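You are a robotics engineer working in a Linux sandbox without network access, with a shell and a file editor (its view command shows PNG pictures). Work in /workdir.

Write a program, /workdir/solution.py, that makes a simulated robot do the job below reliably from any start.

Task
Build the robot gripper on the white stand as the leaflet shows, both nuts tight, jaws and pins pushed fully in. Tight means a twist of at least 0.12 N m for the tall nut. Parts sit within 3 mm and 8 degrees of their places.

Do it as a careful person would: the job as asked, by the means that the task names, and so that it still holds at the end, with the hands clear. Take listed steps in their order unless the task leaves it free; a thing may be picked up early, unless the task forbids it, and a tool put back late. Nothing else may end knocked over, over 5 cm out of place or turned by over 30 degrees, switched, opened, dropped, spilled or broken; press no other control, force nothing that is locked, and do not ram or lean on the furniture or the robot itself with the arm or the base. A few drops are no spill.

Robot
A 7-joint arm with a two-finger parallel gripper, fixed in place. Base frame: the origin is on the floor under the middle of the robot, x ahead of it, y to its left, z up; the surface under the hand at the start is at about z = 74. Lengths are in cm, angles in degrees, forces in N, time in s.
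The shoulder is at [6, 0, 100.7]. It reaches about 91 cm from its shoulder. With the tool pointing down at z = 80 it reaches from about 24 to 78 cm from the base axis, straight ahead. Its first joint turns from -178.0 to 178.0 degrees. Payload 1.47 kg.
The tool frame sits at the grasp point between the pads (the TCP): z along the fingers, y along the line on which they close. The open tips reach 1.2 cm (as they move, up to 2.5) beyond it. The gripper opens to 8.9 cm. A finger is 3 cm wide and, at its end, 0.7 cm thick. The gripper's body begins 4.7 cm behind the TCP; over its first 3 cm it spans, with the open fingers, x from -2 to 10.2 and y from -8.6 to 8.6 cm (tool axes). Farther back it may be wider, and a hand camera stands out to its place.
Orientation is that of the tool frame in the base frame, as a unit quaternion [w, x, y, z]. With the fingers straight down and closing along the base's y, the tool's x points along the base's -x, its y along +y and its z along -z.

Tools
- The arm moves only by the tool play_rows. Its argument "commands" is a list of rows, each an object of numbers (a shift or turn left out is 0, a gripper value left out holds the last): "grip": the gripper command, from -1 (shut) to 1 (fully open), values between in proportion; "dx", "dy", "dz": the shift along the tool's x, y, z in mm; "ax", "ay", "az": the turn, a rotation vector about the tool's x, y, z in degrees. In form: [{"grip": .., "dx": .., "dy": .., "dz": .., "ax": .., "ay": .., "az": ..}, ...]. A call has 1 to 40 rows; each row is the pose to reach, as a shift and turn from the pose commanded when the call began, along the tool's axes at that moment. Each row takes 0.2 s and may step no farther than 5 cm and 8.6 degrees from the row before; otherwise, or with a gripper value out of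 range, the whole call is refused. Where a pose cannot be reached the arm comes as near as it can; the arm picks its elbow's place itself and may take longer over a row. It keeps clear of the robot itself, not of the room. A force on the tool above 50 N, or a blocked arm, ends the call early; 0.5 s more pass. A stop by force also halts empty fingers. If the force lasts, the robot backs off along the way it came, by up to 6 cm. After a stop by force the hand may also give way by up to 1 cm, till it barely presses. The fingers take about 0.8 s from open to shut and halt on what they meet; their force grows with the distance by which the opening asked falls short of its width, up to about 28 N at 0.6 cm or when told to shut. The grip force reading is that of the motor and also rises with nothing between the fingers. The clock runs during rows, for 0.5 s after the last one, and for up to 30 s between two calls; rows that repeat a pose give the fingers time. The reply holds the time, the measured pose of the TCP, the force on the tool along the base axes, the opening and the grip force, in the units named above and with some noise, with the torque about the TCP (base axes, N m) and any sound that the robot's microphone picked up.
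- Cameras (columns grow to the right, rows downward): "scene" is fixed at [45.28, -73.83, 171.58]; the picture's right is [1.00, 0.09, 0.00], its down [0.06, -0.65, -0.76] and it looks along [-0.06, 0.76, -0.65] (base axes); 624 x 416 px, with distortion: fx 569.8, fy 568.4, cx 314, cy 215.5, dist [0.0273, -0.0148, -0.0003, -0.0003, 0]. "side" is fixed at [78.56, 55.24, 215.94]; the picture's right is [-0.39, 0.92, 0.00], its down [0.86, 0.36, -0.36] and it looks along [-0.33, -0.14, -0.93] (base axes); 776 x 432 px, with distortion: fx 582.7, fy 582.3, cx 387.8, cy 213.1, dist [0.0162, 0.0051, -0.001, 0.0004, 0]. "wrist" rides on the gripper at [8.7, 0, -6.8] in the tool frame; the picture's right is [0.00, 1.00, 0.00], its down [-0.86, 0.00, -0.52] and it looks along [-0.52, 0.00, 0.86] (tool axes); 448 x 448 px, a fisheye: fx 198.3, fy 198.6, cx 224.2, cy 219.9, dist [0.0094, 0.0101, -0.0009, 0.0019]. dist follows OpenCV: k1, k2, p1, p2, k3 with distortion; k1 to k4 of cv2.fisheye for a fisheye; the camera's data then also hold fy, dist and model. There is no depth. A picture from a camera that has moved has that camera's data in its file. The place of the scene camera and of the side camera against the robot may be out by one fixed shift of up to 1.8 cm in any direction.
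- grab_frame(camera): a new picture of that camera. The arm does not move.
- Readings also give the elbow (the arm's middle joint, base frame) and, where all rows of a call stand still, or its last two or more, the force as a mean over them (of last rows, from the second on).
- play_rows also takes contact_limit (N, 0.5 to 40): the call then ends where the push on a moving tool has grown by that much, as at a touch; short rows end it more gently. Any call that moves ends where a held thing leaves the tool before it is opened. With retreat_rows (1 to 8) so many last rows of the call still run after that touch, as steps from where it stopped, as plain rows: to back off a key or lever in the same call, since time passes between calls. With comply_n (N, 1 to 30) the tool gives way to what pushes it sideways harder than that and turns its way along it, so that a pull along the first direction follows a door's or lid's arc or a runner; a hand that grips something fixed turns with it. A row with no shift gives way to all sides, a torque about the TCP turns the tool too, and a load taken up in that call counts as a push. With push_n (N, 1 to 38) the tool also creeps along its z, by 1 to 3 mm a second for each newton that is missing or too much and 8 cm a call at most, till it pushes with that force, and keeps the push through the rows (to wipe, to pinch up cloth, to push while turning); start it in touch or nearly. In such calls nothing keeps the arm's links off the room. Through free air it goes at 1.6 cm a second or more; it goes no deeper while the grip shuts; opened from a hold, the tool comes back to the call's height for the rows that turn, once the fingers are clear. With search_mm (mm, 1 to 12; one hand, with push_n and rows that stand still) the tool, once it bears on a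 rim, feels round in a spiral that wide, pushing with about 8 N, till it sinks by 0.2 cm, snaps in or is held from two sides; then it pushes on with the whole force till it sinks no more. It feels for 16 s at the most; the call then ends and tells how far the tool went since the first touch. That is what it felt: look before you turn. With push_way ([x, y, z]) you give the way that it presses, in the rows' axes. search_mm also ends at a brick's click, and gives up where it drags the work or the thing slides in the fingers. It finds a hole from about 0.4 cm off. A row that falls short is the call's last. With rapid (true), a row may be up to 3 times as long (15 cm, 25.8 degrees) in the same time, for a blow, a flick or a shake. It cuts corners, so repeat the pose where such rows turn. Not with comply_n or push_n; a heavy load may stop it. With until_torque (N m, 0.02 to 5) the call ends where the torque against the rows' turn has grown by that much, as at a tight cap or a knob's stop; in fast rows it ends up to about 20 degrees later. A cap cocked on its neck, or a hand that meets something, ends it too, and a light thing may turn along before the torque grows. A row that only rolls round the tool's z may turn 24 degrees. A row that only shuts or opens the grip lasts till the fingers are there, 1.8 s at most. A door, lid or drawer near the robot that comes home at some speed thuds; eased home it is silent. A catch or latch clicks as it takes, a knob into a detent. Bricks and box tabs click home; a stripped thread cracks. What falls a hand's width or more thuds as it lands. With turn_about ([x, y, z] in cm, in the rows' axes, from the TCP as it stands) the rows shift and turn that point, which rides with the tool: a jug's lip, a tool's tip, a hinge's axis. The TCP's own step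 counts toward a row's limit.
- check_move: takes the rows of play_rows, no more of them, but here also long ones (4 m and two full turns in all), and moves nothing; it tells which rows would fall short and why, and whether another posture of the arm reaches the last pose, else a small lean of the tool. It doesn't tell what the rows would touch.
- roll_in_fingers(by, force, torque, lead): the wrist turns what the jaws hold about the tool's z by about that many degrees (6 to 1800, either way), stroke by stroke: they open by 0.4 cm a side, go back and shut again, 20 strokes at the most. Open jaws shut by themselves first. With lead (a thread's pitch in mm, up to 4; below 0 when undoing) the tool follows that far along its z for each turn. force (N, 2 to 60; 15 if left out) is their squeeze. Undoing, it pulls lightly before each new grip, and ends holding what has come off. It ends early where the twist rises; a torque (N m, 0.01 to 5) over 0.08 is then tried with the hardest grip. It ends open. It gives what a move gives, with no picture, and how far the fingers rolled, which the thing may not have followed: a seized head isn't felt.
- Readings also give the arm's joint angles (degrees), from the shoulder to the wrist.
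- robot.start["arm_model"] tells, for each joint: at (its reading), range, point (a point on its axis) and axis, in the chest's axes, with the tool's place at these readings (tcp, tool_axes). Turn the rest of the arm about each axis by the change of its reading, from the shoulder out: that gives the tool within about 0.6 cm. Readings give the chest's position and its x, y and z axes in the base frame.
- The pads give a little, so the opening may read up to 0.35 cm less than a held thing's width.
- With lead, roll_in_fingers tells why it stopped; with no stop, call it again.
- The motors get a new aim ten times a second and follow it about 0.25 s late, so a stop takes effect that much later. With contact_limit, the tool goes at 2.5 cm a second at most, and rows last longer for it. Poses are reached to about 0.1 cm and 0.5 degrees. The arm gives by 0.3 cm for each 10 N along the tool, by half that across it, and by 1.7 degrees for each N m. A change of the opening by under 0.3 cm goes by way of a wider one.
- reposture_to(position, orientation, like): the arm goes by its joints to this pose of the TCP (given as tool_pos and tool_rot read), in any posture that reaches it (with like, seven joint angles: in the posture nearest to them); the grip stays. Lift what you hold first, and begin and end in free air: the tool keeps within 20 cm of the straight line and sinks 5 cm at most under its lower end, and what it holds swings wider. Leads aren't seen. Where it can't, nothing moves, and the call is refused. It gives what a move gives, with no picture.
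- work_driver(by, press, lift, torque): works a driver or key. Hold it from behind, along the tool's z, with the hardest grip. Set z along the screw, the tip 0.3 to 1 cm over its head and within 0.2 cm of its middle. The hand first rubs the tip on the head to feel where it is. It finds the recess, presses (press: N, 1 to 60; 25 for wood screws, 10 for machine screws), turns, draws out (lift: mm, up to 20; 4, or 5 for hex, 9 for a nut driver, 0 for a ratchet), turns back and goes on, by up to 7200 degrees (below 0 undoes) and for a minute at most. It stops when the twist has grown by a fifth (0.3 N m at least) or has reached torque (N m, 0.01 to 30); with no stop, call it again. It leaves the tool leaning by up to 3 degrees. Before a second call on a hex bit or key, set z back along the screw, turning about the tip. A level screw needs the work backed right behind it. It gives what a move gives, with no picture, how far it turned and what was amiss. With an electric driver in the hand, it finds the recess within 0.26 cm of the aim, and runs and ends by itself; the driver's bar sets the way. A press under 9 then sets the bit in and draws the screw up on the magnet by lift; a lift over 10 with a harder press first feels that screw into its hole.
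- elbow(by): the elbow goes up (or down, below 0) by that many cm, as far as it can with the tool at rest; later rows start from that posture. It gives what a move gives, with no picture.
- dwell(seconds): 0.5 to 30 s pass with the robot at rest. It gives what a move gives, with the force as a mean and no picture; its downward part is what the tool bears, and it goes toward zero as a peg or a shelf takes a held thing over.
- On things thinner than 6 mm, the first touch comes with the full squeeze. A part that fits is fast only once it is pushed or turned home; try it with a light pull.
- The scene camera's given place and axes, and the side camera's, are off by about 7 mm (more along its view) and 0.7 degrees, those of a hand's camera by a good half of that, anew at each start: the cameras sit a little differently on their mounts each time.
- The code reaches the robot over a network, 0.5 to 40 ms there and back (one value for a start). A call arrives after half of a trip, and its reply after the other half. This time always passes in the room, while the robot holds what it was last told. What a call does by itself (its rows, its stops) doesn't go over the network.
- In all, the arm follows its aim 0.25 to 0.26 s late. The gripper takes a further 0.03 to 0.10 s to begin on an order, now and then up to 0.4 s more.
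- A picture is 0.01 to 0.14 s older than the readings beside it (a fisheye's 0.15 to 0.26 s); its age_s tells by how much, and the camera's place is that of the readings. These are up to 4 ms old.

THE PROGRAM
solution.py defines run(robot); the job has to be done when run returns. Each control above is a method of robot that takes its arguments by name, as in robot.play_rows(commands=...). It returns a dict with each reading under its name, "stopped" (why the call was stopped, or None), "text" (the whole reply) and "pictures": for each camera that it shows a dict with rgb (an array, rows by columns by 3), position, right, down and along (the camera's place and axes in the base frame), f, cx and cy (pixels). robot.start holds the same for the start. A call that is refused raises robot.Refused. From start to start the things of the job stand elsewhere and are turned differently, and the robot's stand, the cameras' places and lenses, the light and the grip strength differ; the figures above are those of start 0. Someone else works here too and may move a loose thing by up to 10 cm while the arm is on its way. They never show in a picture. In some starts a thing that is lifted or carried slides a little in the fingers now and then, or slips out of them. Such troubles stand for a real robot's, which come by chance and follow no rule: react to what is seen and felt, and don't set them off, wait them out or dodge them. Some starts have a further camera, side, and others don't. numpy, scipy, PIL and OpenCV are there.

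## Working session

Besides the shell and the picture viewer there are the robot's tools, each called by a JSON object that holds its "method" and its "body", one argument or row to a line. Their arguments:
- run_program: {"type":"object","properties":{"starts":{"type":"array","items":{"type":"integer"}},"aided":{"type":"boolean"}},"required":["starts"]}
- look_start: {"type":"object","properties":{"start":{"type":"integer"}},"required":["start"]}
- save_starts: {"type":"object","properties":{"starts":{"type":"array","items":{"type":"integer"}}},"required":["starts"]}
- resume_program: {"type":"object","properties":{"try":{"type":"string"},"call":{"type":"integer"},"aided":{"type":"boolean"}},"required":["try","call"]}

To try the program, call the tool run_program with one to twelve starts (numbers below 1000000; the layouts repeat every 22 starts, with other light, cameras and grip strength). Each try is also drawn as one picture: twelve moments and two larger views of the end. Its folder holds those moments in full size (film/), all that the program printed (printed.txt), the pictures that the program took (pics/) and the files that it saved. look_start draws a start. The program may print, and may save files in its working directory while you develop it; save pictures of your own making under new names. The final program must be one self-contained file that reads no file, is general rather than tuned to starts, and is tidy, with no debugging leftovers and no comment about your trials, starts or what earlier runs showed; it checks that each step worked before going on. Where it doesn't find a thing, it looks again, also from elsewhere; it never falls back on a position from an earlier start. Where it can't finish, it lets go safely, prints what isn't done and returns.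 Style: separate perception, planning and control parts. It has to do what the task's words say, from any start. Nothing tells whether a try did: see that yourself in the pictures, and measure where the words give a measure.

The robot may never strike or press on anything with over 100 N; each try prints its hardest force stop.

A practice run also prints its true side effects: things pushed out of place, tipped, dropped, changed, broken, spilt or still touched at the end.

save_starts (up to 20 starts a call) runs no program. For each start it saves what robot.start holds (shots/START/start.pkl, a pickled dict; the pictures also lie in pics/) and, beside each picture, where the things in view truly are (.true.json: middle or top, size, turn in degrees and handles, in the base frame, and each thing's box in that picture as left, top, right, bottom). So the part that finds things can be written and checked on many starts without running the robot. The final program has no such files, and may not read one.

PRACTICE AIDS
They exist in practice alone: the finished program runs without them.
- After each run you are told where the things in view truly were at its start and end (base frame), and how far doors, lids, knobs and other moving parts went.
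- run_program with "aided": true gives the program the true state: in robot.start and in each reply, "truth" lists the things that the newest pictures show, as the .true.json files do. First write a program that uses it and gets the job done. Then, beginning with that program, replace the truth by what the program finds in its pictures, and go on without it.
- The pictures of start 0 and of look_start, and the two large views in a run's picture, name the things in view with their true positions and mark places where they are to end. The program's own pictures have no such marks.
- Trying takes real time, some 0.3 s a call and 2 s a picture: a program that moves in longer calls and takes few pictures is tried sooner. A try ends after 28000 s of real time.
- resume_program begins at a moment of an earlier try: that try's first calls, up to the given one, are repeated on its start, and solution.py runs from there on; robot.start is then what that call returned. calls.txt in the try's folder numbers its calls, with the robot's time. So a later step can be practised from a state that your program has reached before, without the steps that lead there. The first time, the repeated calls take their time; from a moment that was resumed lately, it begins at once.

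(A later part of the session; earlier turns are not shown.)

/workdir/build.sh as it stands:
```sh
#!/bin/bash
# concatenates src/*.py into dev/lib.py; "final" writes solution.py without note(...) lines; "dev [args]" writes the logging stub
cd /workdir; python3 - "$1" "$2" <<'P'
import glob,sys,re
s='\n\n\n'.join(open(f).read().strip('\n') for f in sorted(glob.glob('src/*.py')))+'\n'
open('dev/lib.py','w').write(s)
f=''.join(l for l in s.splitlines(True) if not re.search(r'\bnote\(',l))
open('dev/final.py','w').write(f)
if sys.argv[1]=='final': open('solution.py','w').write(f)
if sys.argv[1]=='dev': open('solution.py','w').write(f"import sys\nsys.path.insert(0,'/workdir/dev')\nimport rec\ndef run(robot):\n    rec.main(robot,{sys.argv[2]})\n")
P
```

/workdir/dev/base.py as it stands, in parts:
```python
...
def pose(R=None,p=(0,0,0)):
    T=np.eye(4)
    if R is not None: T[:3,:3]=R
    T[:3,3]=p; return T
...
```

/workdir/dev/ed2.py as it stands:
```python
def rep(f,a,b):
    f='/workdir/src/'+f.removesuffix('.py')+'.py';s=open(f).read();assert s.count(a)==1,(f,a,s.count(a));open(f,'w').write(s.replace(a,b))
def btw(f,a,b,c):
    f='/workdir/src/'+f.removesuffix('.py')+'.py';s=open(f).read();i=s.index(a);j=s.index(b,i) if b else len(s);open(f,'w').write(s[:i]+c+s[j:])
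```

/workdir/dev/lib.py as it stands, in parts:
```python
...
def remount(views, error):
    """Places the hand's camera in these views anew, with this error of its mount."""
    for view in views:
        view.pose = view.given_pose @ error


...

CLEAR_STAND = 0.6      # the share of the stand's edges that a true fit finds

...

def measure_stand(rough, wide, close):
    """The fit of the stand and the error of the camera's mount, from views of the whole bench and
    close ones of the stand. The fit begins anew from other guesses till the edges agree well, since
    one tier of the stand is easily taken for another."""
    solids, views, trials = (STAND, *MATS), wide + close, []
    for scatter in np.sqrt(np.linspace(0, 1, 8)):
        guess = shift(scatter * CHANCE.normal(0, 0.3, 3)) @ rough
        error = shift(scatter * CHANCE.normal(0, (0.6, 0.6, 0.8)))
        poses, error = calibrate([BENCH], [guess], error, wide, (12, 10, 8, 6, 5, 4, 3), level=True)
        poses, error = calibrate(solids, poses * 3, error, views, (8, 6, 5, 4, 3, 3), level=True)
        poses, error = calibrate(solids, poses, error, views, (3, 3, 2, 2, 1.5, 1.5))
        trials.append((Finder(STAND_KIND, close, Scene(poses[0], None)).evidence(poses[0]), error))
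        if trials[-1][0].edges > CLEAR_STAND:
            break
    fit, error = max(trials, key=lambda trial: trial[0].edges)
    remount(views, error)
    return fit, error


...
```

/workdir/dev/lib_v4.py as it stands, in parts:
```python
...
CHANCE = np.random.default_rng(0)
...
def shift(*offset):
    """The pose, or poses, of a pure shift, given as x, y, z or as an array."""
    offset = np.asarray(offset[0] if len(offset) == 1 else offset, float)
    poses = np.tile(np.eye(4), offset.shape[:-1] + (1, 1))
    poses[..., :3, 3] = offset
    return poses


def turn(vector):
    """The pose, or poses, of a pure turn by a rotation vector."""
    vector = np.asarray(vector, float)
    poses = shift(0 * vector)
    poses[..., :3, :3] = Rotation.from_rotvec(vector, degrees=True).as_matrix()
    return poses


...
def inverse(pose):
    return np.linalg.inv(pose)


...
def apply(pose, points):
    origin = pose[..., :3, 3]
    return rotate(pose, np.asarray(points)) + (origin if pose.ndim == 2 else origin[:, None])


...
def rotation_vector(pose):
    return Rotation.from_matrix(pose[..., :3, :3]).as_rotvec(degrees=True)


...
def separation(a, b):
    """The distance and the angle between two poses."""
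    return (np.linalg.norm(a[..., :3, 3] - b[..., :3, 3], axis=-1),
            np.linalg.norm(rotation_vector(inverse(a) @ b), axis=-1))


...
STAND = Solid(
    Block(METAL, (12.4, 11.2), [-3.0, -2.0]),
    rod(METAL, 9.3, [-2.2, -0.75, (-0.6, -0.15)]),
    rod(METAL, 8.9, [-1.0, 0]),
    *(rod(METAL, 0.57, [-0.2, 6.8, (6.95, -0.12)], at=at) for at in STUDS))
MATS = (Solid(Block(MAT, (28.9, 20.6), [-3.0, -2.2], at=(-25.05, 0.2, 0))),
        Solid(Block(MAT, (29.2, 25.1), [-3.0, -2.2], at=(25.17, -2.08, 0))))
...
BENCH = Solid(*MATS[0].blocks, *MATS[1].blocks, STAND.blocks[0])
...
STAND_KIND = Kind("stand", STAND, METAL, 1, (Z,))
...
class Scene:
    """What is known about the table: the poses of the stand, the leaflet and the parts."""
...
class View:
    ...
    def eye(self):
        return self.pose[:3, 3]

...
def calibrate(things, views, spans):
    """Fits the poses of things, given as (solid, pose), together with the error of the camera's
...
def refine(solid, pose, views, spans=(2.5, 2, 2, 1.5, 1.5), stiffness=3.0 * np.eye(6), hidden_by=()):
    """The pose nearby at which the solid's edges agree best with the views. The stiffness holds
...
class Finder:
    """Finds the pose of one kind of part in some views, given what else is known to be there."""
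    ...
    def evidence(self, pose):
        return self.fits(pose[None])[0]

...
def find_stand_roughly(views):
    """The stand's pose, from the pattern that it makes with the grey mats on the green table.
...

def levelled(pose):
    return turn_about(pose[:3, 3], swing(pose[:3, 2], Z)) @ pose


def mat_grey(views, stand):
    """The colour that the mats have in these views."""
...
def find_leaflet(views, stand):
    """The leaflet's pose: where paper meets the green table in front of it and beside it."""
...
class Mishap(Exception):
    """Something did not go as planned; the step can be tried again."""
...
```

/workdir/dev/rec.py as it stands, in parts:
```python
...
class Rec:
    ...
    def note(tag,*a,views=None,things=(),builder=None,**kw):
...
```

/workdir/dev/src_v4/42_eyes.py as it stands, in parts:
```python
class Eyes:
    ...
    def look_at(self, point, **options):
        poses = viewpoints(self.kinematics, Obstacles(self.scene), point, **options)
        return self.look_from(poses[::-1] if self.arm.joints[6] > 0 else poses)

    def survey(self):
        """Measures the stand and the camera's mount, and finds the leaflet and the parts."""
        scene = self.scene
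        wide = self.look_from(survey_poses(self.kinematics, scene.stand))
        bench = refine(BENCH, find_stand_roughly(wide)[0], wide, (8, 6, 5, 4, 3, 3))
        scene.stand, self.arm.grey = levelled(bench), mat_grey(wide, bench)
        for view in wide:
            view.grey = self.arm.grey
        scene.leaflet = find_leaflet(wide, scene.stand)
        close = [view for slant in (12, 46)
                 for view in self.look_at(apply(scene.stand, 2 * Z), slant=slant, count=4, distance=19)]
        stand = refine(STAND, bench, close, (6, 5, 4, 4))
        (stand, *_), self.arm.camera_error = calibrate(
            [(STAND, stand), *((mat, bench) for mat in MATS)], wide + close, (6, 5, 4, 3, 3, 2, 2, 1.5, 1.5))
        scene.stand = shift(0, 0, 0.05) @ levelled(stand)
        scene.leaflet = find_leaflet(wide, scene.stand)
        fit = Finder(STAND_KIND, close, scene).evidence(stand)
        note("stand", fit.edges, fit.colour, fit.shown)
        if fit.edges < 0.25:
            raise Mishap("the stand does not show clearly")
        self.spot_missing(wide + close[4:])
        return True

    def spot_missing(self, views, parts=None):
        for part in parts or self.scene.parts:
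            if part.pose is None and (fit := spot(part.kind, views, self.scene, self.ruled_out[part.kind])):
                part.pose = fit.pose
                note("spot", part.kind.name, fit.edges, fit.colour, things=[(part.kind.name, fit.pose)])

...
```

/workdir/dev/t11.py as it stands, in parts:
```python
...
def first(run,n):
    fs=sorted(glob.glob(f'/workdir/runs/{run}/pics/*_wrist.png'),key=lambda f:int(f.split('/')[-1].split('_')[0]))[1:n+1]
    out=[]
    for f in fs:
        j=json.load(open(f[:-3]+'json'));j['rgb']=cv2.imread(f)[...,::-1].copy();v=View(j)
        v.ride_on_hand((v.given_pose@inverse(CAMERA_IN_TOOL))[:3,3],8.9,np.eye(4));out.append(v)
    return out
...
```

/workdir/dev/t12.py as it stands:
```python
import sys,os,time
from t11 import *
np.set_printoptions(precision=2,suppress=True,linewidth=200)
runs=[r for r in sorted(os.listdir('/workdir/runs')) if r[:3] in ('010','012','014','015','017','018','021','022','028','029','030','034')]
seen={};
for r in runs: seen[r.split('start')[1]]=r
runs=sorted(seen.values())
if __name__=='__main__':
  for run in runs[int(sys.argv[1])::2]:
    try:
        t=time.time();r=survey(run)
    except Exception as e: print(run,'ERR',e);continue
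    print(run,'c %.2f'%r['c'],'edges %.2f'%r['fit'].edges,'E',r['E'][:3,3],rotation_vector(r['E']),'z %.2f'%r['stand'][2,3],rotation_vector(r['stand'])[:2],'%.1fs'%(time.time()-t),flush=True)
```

```bash
cd /workdir/dev && python - <<'EOF'
from ed2 import *
btw('22_bench','def measure_stand(','def levelled(','''def measure_bench(guess, error, views):
    """Brings a guess of the stand's pose, and one of the error of the camera's mount, near the truth
    with views of the whole bench."""
    poses, error = calibrate([BENCH], [guess], error, views, (12, 10, 8, 6, 5, 4, 3), level=True)
    return poses[0], error


def measure_stand(rough, wide, close):
    """The fit of the stand and the error of the camera's mount, from views of the whole bench and
    close ones of the stand. One tier of the stand is easily taken for another, so the fit begins
    anew from other guesses till the edges agree well."""
    solids, views, trials = (STAND, *MATS), wide + close, []
    for scatter in np.sqrt(np.linspace(0, 1, 10)):
        guess = shift(scatter * CHANCE.normal(0, (0.3, 0.3, 1.2))) @ rough
        guess, error = measure_bench(guess, shift(scatter * CHANCE.normal(0, 0.6, 3)), wide)
        poses, error = calibrate(solids, [guess] * 3, error, views, (8, 6, 5, 4, 3, 3), level=True)
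        poses, error = calibrate(solids, poses, error, views, (4, 3, 3, 2, 2, 1.5, 1.5))
        trials.append((Finder(STAND_KIND, close, Scene(poses[0])).evidence(poses[0]), error))
        if trials[-1][0].edges > SURE_STAND:
            break
    fit, error = max(trials, key=lambda trial: trial[0].edges)
    remount(views, error)
    return fit, error


''')
rep('22_bench',"CLEAR_STAND = 0.6      # the share of the stand's edges that a true fit finds","SURE_STAND, LEAST_STAND = 0.6, 0.48      # shares of the stand's edges that a fit finds")
btw('42_eyes','        bench = refine(BENCH','        self.spot_missing(wide + close[4:])','''        scene.stand, _ = measure_bench(find_stand_roughly(wide)[0], np.eye(4), wide)
        self.arm.grey = mat_grey(wide, scene.stand)
        for view in wide:
            view.grey = self.arm.grey
        scene.leaflet = find_leaflet(wide, scene.stand)
        close = [view for slant in (12, 46)
                 for view in self.look_at(apply(scene.stand, 2 * Z), slant=slant, count=4, distance=19)]
        fit, error = measure_stand(scene.stand, wide, close)
        note("stand", fit.edges, fit.colour, fit.shown, error[:3, 3], fit.pose[2, 3])
        if fit.edges < LEAST_STAND:
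            raise Mishap("the stand does not show clearly")
        scene.stand, self.arm.camera_error = shift(0, 0, 0.05) @ levelled(fit.pose), error
        scene.leaflet = find_leaflet(wide, scene.stand)
''')
EOF
cd .. && ./build.sh && sed -n 25,47p src/42_eyes.py; cd dev && cat > t13.py <<'EOF'
# new calibration against the old, and under extra mount errors and table heights
import sys,time
from t12 import runs
from t11 import *
import lib_v4 as O
np.set_printoptions(precision=2,suppress=True,linewidth=200)
rng=np.random.default_rng(int(sys.argv[1])+5)
N=[0];cal=lib.calibrate
def counted(*a,**k):N[0]+=1;return cal(*a,**k)
lib.calibrate=counted
def n():
    k=N[0]//3;N[0]=0;return k
for run in (sys.argv[2:] or [r.replace('014_start4','012_start4') for r in runs[int(sys.argv[1])::2]]):
    vs=first(run,18);wide,close=vs[:10],vs[10:]
    rough,c=find_stand_roughly(wide)
    bench=refine(BENCH,rough,wide,(8,6,5,4,3,3));go=mat_grey(wide,bench)
    (so,*m),Eo=O.calibrate([(STAND,refine(STAND,bench,close,(6,5,4,4))),*((mat,bench) for mat in MATS)],vs,(6,5,4,3,3,2,2,1.5,1.5))
    b,_=measure_bench(rough,np.eye(4),wide);g=mat_grey(wide,b)
    for v in vs:v.grey=g
    t=time.time();f,E=measure_stand(b,wide,close);st=f.pose
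    out=f"{run} new {f.edges:.2f} dold {separation(so,st)[0]:.3f} dg {abs(g-go).max():.3f} n{n()} E {E[:3,3]} z {st[2,3]:.2f} tilt {rotation_vector(st)[:2]} |"
    given=[v.given_pose for v in vs]
    for dz in (0,rng.choice([-2,-1,1,2])):
        X_=shift(rng.normal(size=3)*(0.5,0.5,1.1)*(1.3 if dz==0 else .5))@turn(rng.normal(size=3)*0.5)
        for v,gp in zip(vs,given): v.given_pose=shift(0,0,dz)@gp@E@inverse(X_);v.pose=v.given_pose
        f2,E2=measure_stand(measure_bench(find_stand_roughly(wide)[0],np.eye(4),wide)[0],wide,close);s2=shift(0,0,-dz)@f2.pose
        out+=f" dz{dz} {f2.edges:.2f}/{separation(s2,st)[0]:.2f} n{n()}"+(f" BAD{X_[:3,3]}" if separation(s2,st)[0]>0.08 else "")
    print(out,flush=True)
EOF
(OMP_NUM_THREADS=1 timeout 570 python t13.py 0 > /tmp/a0.txt & OMP_NUM_THREADS=1 timeout 570 python t13.py 1 > /tmp/a1.txt; wait); sort /tmp/a0.txt /tmp/a1.txt > /tmp/a.txt; wc -l /tmp/a.txt; grep "BAD\|start4 \|4011\| n[2-9]\| n10" /tmp/a.txt; awk '{print $3}' /tmp/a.txt | sort | head -5 | tr '\n' ' ';awk '{print $5}' /tmp/a.txt | sort | tail -8 | tr '\n' ' ';awk '{print $7}' /tmp/a.txt | sort | tail -3 | tr '\n' ' '
```

```text
        return self.look_from(poses[::-1] if self.arm.joints[6] > 0 else poses)

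    def survey(self):
        """Measures the stand and the camera's mount, and finds the leaflet and the parts."""
        scene = self.scene
        wide = self.look_from(survey_poses(self.kinematics, scene.stand))
        scene.stand, _ = measure_bench(find_stand_roughly(wide)[0], np.eye(4), wide)
        self.arm.grey = mat_grey(wide, scene.stand)
        for view in wide:
            view.grey = self.arm.grey
        scene.leaflet = find_leaflet(wide, scene.stand)
        close = [view for slant in (12, 46)
                 for view in self.look_at(apply(scene.stand, 2 * Z), slant=slant, count=4, distance=19)]
        fit, error = measure_stand(scene.stand, wide, close)
        note("stand", fit.edges, fit.colour, fit.shown, error[:3, 3], fit.pose[2, 3])
        if fit.edges < LEAST_STAND:
            raise Mishap("the stand does not show clearly")
        scene.stand, self.arm.camera_error = shift(0, 0, 0.05) @ levelled(fit.pose), error
        scene.leaflet = find_leaflet(wide, scene.stand)
        self.spot_missing(wide + close[4:])
        return True

    def spot_missing(self, views, parts=None):
101 /tmp/a.txt
010_start1 new 0.77 dold 0.000 dg 0.005 n1 E [ 0.27  0.29 -0.19] z 77.03 tilt [-0.14  0.08] | dz0 0.31/1.71 n10 BAD[ 1.15 -1.66 -0.2 ] dz-1 0.77/0.02 n1
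010_start13 new 0.67 dold 0.001 dg 0.006 n1 E [ 0.44  0.09 -0.49] z 77.01 tilt [-0.16 -0.02] | dz0 0.67/0.00 n1 dz2 0.67/0.07 n2
010_start2 new 0.70 dold 0.001 dg 0.008 n1 E [ 0.36 -0.13  0.42] z 77.00 tilt [-0.1   0.02] | dz0 0.70/0.00 n1 dz-2 0.63/0.26 n1 BAD[-0.01 -0.08 -0.58]
010_start7 new 0.70 dold 0.002 dg 0.007 n1 E [-0.32 -0.07 -0.17] z 77.00 tilt [-0.13  0.02] | dz0 0.70/0.00 n1 dz2 0.63/0.20 n1 BAD[-0.28  0.01  0.02]
010_start8 new 0.70 dold 0.002 dg 0.006 n1 E [ 0.4   0.38 -0.4 ] z 77.01 tilt [-0.06 -0.08] | dz0 0.70/0.00 n1 dz2 0.62/0.24 n1 BAD[ 0.1   0.44 -0.08]
012_start3 new 0.73 dold 0.001 dg 0.002 n1 E [ 0.03 -0.05 -0.6 ] z 77.02 tilt [-0.2   0.14] | dz0 0.73/0.00 n1 dz2 0.66/0.17 n1 BAD[0.14 0.61 0.35]
012_start4 new 0.68 dold 0.054 dg 0.005 n1 E [ 0.64 -0.19 -0.2 ] z 77.01 tilt [-0.2   0.09] | dz0 0.68/0.00 n1 dz-2 0.67/0.09 n1 BAD[-0.09 -0.04  0.13]
012_start5 new 0.70 dold 0.001 dg 0.002 n1 E [0.04 0.19 0.32] z 77.00 tilt [-0.09  0.08] | dz0 0.70/0.00 n1 dz-2 0.62/0.29 n1 BAD[ 0.16 -0.12  0.16]
015_start32 new 0.65 dold 0.001 dg 0.002 n1 E [-0.21  0.23 -0.07] z 77.00 tilt [-0.09  0.13] | dz0 0.65/0.00 n1 dz-2 0.63/0.17 n1 BAD[ 0.11 -0.26 -0.7 ]
015_start39 new 0.73 dold 0.000 dg 0.002 n1 E [-0.26  0.29 -0.24] z 77.00 tilt [-0.21 -0.09] | dz0 0.73/0.00 n1 dz-2 0.73/0.02 n3
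015_start41 new 0.71 dold 0.000 dg 0.004 n1 E [-0.27 -0.17  0.49] z 76.98 tilt [-0.26  0.21] | dz0 0.71/0.00 n1 dz2 0.68/0.08 n1 BAD[ 0.11  0.47 -0.67]
017_start26 new 0.73 dold 0.000 dg 0.002 n1 E [0.13 0.05 0.13] z 76.98 tilt [-0.18  0.01] | dz0 0.73/0.00 n1 dz-2 0.70/0.12 n1 BAD[-0.07 -0.09 -0.5 ]
017_start27 new 0.74 dold 0.002 dg 0.005 n1 E [0.09 0.12 0.78] z 77.00 tilt [0.01 0.19] | dz0 0.74/0.00 n1 dz-2 0.72/0.11 n2 BAD[-0.36 -0.39 -0.  ]
017_start35 new 0.73 dold 0.000 dg 0.000 n1 E [ 0.1  -0.05  0.19] z 77.01 tilt [-0.11 -0.05] | dz0 0.73/0.00 n1 dz2 0.73/0.04 n4
018_start1023 new 0.64 dold 0.001 dg 0.002 n1 E [-0.21 -0.35 -0.18] z 77.00 tilt [-0.07  0.11] | dz0 0.63/0.02 n3 dz1 0.64/0.01 n1
018_start1028 new 0.70 dold 0.000 dg 0.005 n1 E [ 0.1   0.22 -0.06] z 76.98 tilt [-0.06  0.08] | dz0 0.70/0.00 n1 dz2 0.67/0.09 n1 BAD[-0.02  0.69 -0.11]
018_start1029 new 0.72 dold 0.000 dg 0.005 n1 E [-0.11  0.35 -0.11] z 76.99 tilt [-0.03  0.09] | dz0 0.72/0.00 n1 dz-2 0.72/0.03 n3
018_start1030 new 0.68 dold 0.000 dg 0.005 n1 E [ 0.28  0.16 -0.01] z 76.99 tilt [-0.02  0.1 ] | dz0 0.69/0.00 n1 dz-2 0.64/0.26 n1 BAD[-0.06 -0.27 -0.21]
018_start1032 new 0.67 dold 0.001 dg 0.002 n1 E [ 0.02  0.15 -0.15] z 77.00 tilt [-0.15  0.08] | dz0 0.68/0.00 n1 dz2 0.63/0.16 n1 BAD[-0.04 -0.32 -0.39]
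021_start1021 new 0.71 dold 0.002 dg 0.003 n1 E [-0.15  0.19  0.37] z 77.02 tilt [-0.1  -0.07] | dz0 0.71/0.00 n1 dz-2 0.65/0.17 n2 BAD[0.24 0.23 0.73]
021_start50 new 0.65 dold 0.003 dg 0.001 n1 E [-0.41  0.5  -0.99] z 77.01 tilt [-0.07  0.11] | dz0 0.65/0.00 n1 dz2 0.64/0.12 n1 BAD[ 0.14 -0.1  -0.  ]
021_start51 new 0.73 dold 0.000 dg 0.004 n1 E [ 0.22 -0.05  0.42] z 77.03 tilt [-0.06  0.11] | dz0 0.73/0.00 n1 dz-2 0.64/0.23 n1 BAD[0.3  0.   0.39]
021_start52 new 0.68 dold 0.002 dg 0.002 n1 E [0.11 0.2  0.29] z 77.00 tilt [-0.07 -0.1 ] | dz0 0.68/0.00 n1 dz2 0.65/0.15 n1 BAD[0.19 0.17 0.32]
021_start57 new 0.74 dold 0.001 dg 0.002 n1 E [ 0.07 -0.4  -0.06] z 77.03 tilt [-0.14 -0.03] | dz0 0.74/0.00 n1 dz2 0.74/0.04 n2
021_start59 new 0.73 dold 0.000 dg 0.002 n1 E [-0.04  0.34 -0.8 ] z 77.01 tilt [-0.05  0.24] | dz0 0.73/0.00 n1 dz-2 0.72/0.08 n2
022_start2006 new 0.67 dold 0.001 dg 0.003 n1 E [-0.19  0.52 -0.25] z 76.99 tilt [-0.21  0.09] | dz0 0.67/0.00 n1 dz-2 0.64/0.13 n1 BAD[-0.01 -0.08  0.48]
022_start2007 new 0.73 dold 0.000 dg 0.003 n1 E [-0.28  0.01 -0.02] z 77.01 tilt [-0.18 -0.07] | dz0 0.73/0.00 n1 dz-2 0.73/0.01 n5
022_start2010 new 0.63 dold 0.030 dg 0.009 n1 E [ 0.07 -0.16 -1.07] z 77.03 tilt [ 0.06 -0.07] | dz0 0.63/0.00 n1 dz-2 0.63/0.06 n7
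022_start2011 new 0.72 dold 0.004 dg 0.007 n1 E [-0.1   0.32  0.5 ] z 77.01 tilt [-0.05  0.03] | dz0 0.72/0.00 n1 dz-2 0.72/0.01 n4
028_start2005 new 0.74 dold 0.000 dg 0.002 n1 E [0.38 0.11 0.48] z 76.97 tilt [-0.23  0.04] | dz0 0.74/0.00 n1 dz2 0.72/0.08 n1 BAD[-0.26 -0.32 -0.78]
028_start2013 new 0.71 dold 0.001 dg 0.002 n1 E [ 0.6   0.15 -0.14] z 76.98 tilt [-0.26  0.12] | dz0 0.71/0.00 n1 dz-2 0.69/0.13 n1 BAD[ 0.4  -0.17 -0.03]
028_start34 new 0.73 dold 0.000 dg 0.002 n1 E [ 0.06 -0.03 -0.48] z 77.03 tilt [-0.21  0.04] | dz0 0.73/0.00 n1 dz2 0.68/0.13 n1 BAD[0.18 0.02 0.27]
029_start3003 new 0.70 dold 0.001 dg 0.001 n1 E [ 0.15  0.04 -0.15] z 76.97 tilt [-0.14  0.21] | dz0 0.70/0.00 n2 dz1 0.70/0.00 n1
029_start3004 new 0.64 dold 0.001 dg 0.003 n1 E [0.22 0.04 0.53] z 77.02 tilt [-0.05 -0.04] | dz0 0.63/0.00 n1 dz-2 0.63/0.06 n3
029_start3005 new 0.74 dold 0.001 dg 0.002 n1 E [ 0.34  0.14 -0.42] z 77.00 tilt [-0.21 -0.09] | dz0 0.74/0.00 n1 dz-2 0.63/0.33 n1 BAD[ 0.33 -0.3  -0.36]
029_start3007 new 0.67 dold 0.002 dg 0.004 n1 E [-0.24 -0.26 -0.3 ] z 77.00 tilt [0.09 0.14] | dz0 0.67/0.00 n1 dz-2 0.61/0.21 n2 BAD[ 0.01  0.45 -0.56]
029_start3009 new 0.65 dold 0.001 dg 0.002 n1 E [-0.02  0.27  0.09] z 77.02 tilt [-0.04  0.06] | dz0 0.24/1.31 n10 BAD[1.15 0.14 0.13] dz-2 0.63/0.13 n2 BAD[ 0.13  0.06 -0.86]
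029_start3011 new 0.76 dold 0.000 dg 0.002 n1 E [0.24 0.13 0.7 ] z 76.99 tilt [-0.16  0.07] | dz0 0.76/0.00 n1 dz-2 0.66/0.23 n1 BAD[-0.05  0.11 -0.18]
029_start3012 new 0.69 dold 0.001 dg 0.002 n1 E [-0.07  0.26 -0.46] z 76.99 tilt [-0.18  0.18] | dz0 0.69/0.00 n1 dz-2 0.66/0.21 n1 BAD[-0.03 -0.11 -0.16]
030_start3015 new 0.66 dold 0.000 dg 0.001 n1 E [ 0.23  0.24 -0.02] z 77.02 tilt [0. 0.] | dz0 0.66/0.00 n1 dz-2 0.64/0.18 n1 BAD[ 0.07  0.11 -0.56]
030_start3017 new 0.72 dold 0.054 dg 0.009 n1 E [-0.45  0.28 -0.41] z 77.00 tilt [-0.18  0.09] | dz0 0.72/0.00 n1 dz-2 0.67/0.20 n3 BAD[-0.06 -0.01 -0.43]
030_start3019 new 0.69 dold 0.000 dg 0.005 n1 E [-0.    0.2   0.27] z 77.00 tilt [-0.1   0.06] | dz0 0.69/0.00 n1 dz2 0.68/0.08 n1 BAD[0.34 0.27 0.74]
030_start3020 new 0.74 dold 0.107 dg 0.017 n1 E [-0.05  0.39  0.6 ] z 76.99 tilt [-0.18  0.11] | dz0 0.74/0.00 n1 dz2 0.63/0.26 n1 BAD[-0.23 -0.34  0.07]
030_start3021 new 0.66 dold 0.001 dg 0.005 n1 E [-0.27  0.17 -0.1 ] z 77.00 tilt [-0.04 -0.06] | dz0 0.67/0.00 n1 dz-2 0.65/0.14 n1 BAD[-0.07 -0.1  -0.95]
034_start4010 new 0.75 dold 0.005 dg 0.007 n1 E [-0.15 -0.58 -0.62] z 77.00 tilt [-0.06  0.26] | dz0 0.75/0.00 n1 dz2 0.73/0.11 n1 BAD[-0.02 -0.2   0.48]
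034_start4011 new 0.72 dold 0.708 dg 0.009 n1 E [-0.09  0.41  1.16] z 76.97 tilt [-0.11  0.16] | dz0 0.72/0.00 n1 dz2 0.70/0.10 n1 BAD[ 0.25 -0.26 -0.  ]
034_start4014 new 0.67 dold 0.001 dg 0.007 n1 E [-0.26  0.07 -0.4 ] z 77.00 tilt [-0.12  0.01] | dz0 0.67/0.00 n1 dz2 0.64/0.11 n1 BAD[ 0.51 -0.18 -0.7 ]
0.63 0.64 0.64 0.64 0.64 0.022 0.030 0.032 0.034 0.054 0.054 0.107 0.708 0.013 0.014 0.017 
```

```bash
cd /workdir/dev && python - <<'EOF'
from ed2 import *
rep('22_bench','(4, 3, 3, 2, 2, 1.5, 1.5))','np.repeat((4, 3, 2, 1.5), 4))')
rep('22_bench','np.linspace(0, 1, 10)','np.linspace(0, 1, 12)')
rep('22_bench','CHANCE.normal(0, (0.3, 0.3, 1.2))','CHANCE.normal(0, (0.7, 0.7, 1.2))')
rep('22_bench','CHANCE.normal(0, 0.6, 3)','CHANCE.normal(0, 0.8, 3)')
EOF
cd .. && ./build.sh; cd dev; (OMP_NUM_THREADS=1 timeout 575 python t13.py 0 > /tmp/a0.txt & OMP_NUM_THREADS=1 timeout 575 python t13.py 1 > /tmp/a1.txt; wait); sort /tmp/a0.txt /tmp/a1.txt > /tmp/a.txt; wc -l /tmp/a.txt; grep "BAD\|4011" /tmp/a.txt; awk '{print $3}' /tmp/a.txt | sort | head -5 | tr '\n' ' ';awk '{print $5}' /tmp/a.txt | sort | tail -8 | tr '\n' ' '; echo; awk '{print $8}' /tmp/a.txt | sort | uniq -c;  grep -o " z 7[0-9.]*" /tmp/a.txt | sort | sed -n '1p;$p'
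```

```text
101 /tmp/a.txt
010_start1 new 0.77 dold 0.002 dg 0.005 n1 E [ 0.27  0.29 -0.19] z 77.03 tilt [-0.14  0.08] | dz0 0.32/1.08 n12 BAD[ 1.15 -1.66 -0.2 ] dz-1 0.77/0.00 n1
034_start4011 new 0.72 dold 0.709 dg 0.009 n1 E [-0.09  0.41  1.16] z 76.97 tilt [-0.12  0.16] | dz0 0.72/0.00 n1 dz2 0.72/0.00 n1
0.63 0.64 0.64 0.64 0.64 0.023 0.029 0.036 0.039 0.055 0.055 0.110 0.709 
    101 n1
 z 76.96
 z 77.03
```

```bash
cd /workdir && ./build.sh final && cp solution.py dev/final_v5.py && cat > dev/tidy.py <<'EOF'
import ast,re,collections
s=open('/workdir/solution.py').read();t=ast.parse(s)
words=collections.Counter(re.findall(r'\w+',s))
names=[n.name for n in ast.walk(t) if isinstance(n,(ast.FunctionDef,ast.ClassDef))]
for n in t.body:
    if isinstance(n,ast.Assign):names+=[x.id for x in ast.walk(n.targets[0]) if isinstance(x,ast.Name)]
    if isinstance(n,(ast.Import,ast.ImportFrom)):names+=[a.asname or a.name for a in n.names]
print('unused',[n for n in names if words[n]<2 and not n.startswith('__')])
print('lines',s.count('\n'),'note' , len(re.findall(r'\bnote\(',s)),'open(',len(re.findall(r'\bopen\(',s)),'longest',max(map(len,s.splitlines())),'prints',s.count('print('))
import builtins
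defined=set(names)|set(dir(builtins))|{a.arg for a in ast.walk(t) if isinstance(a,ast.arg)}|{n.id for n in ast.walk(t) if isinstance(n,ast.Name) and isinstance(n.ctx,ast.Store)}|{h.name for h in ast.walk(t) if isinstance(h,ast.ExceptHandler)}
print('undefined',{n.id for n in ast.walk(t) if isinstance(n,ast.Name)}-defined)
EOF
python dev/tidy.py
```

```text
unused []
lines 2785 note 0 open( 0 longest 113 prints 2
undefined set()
```

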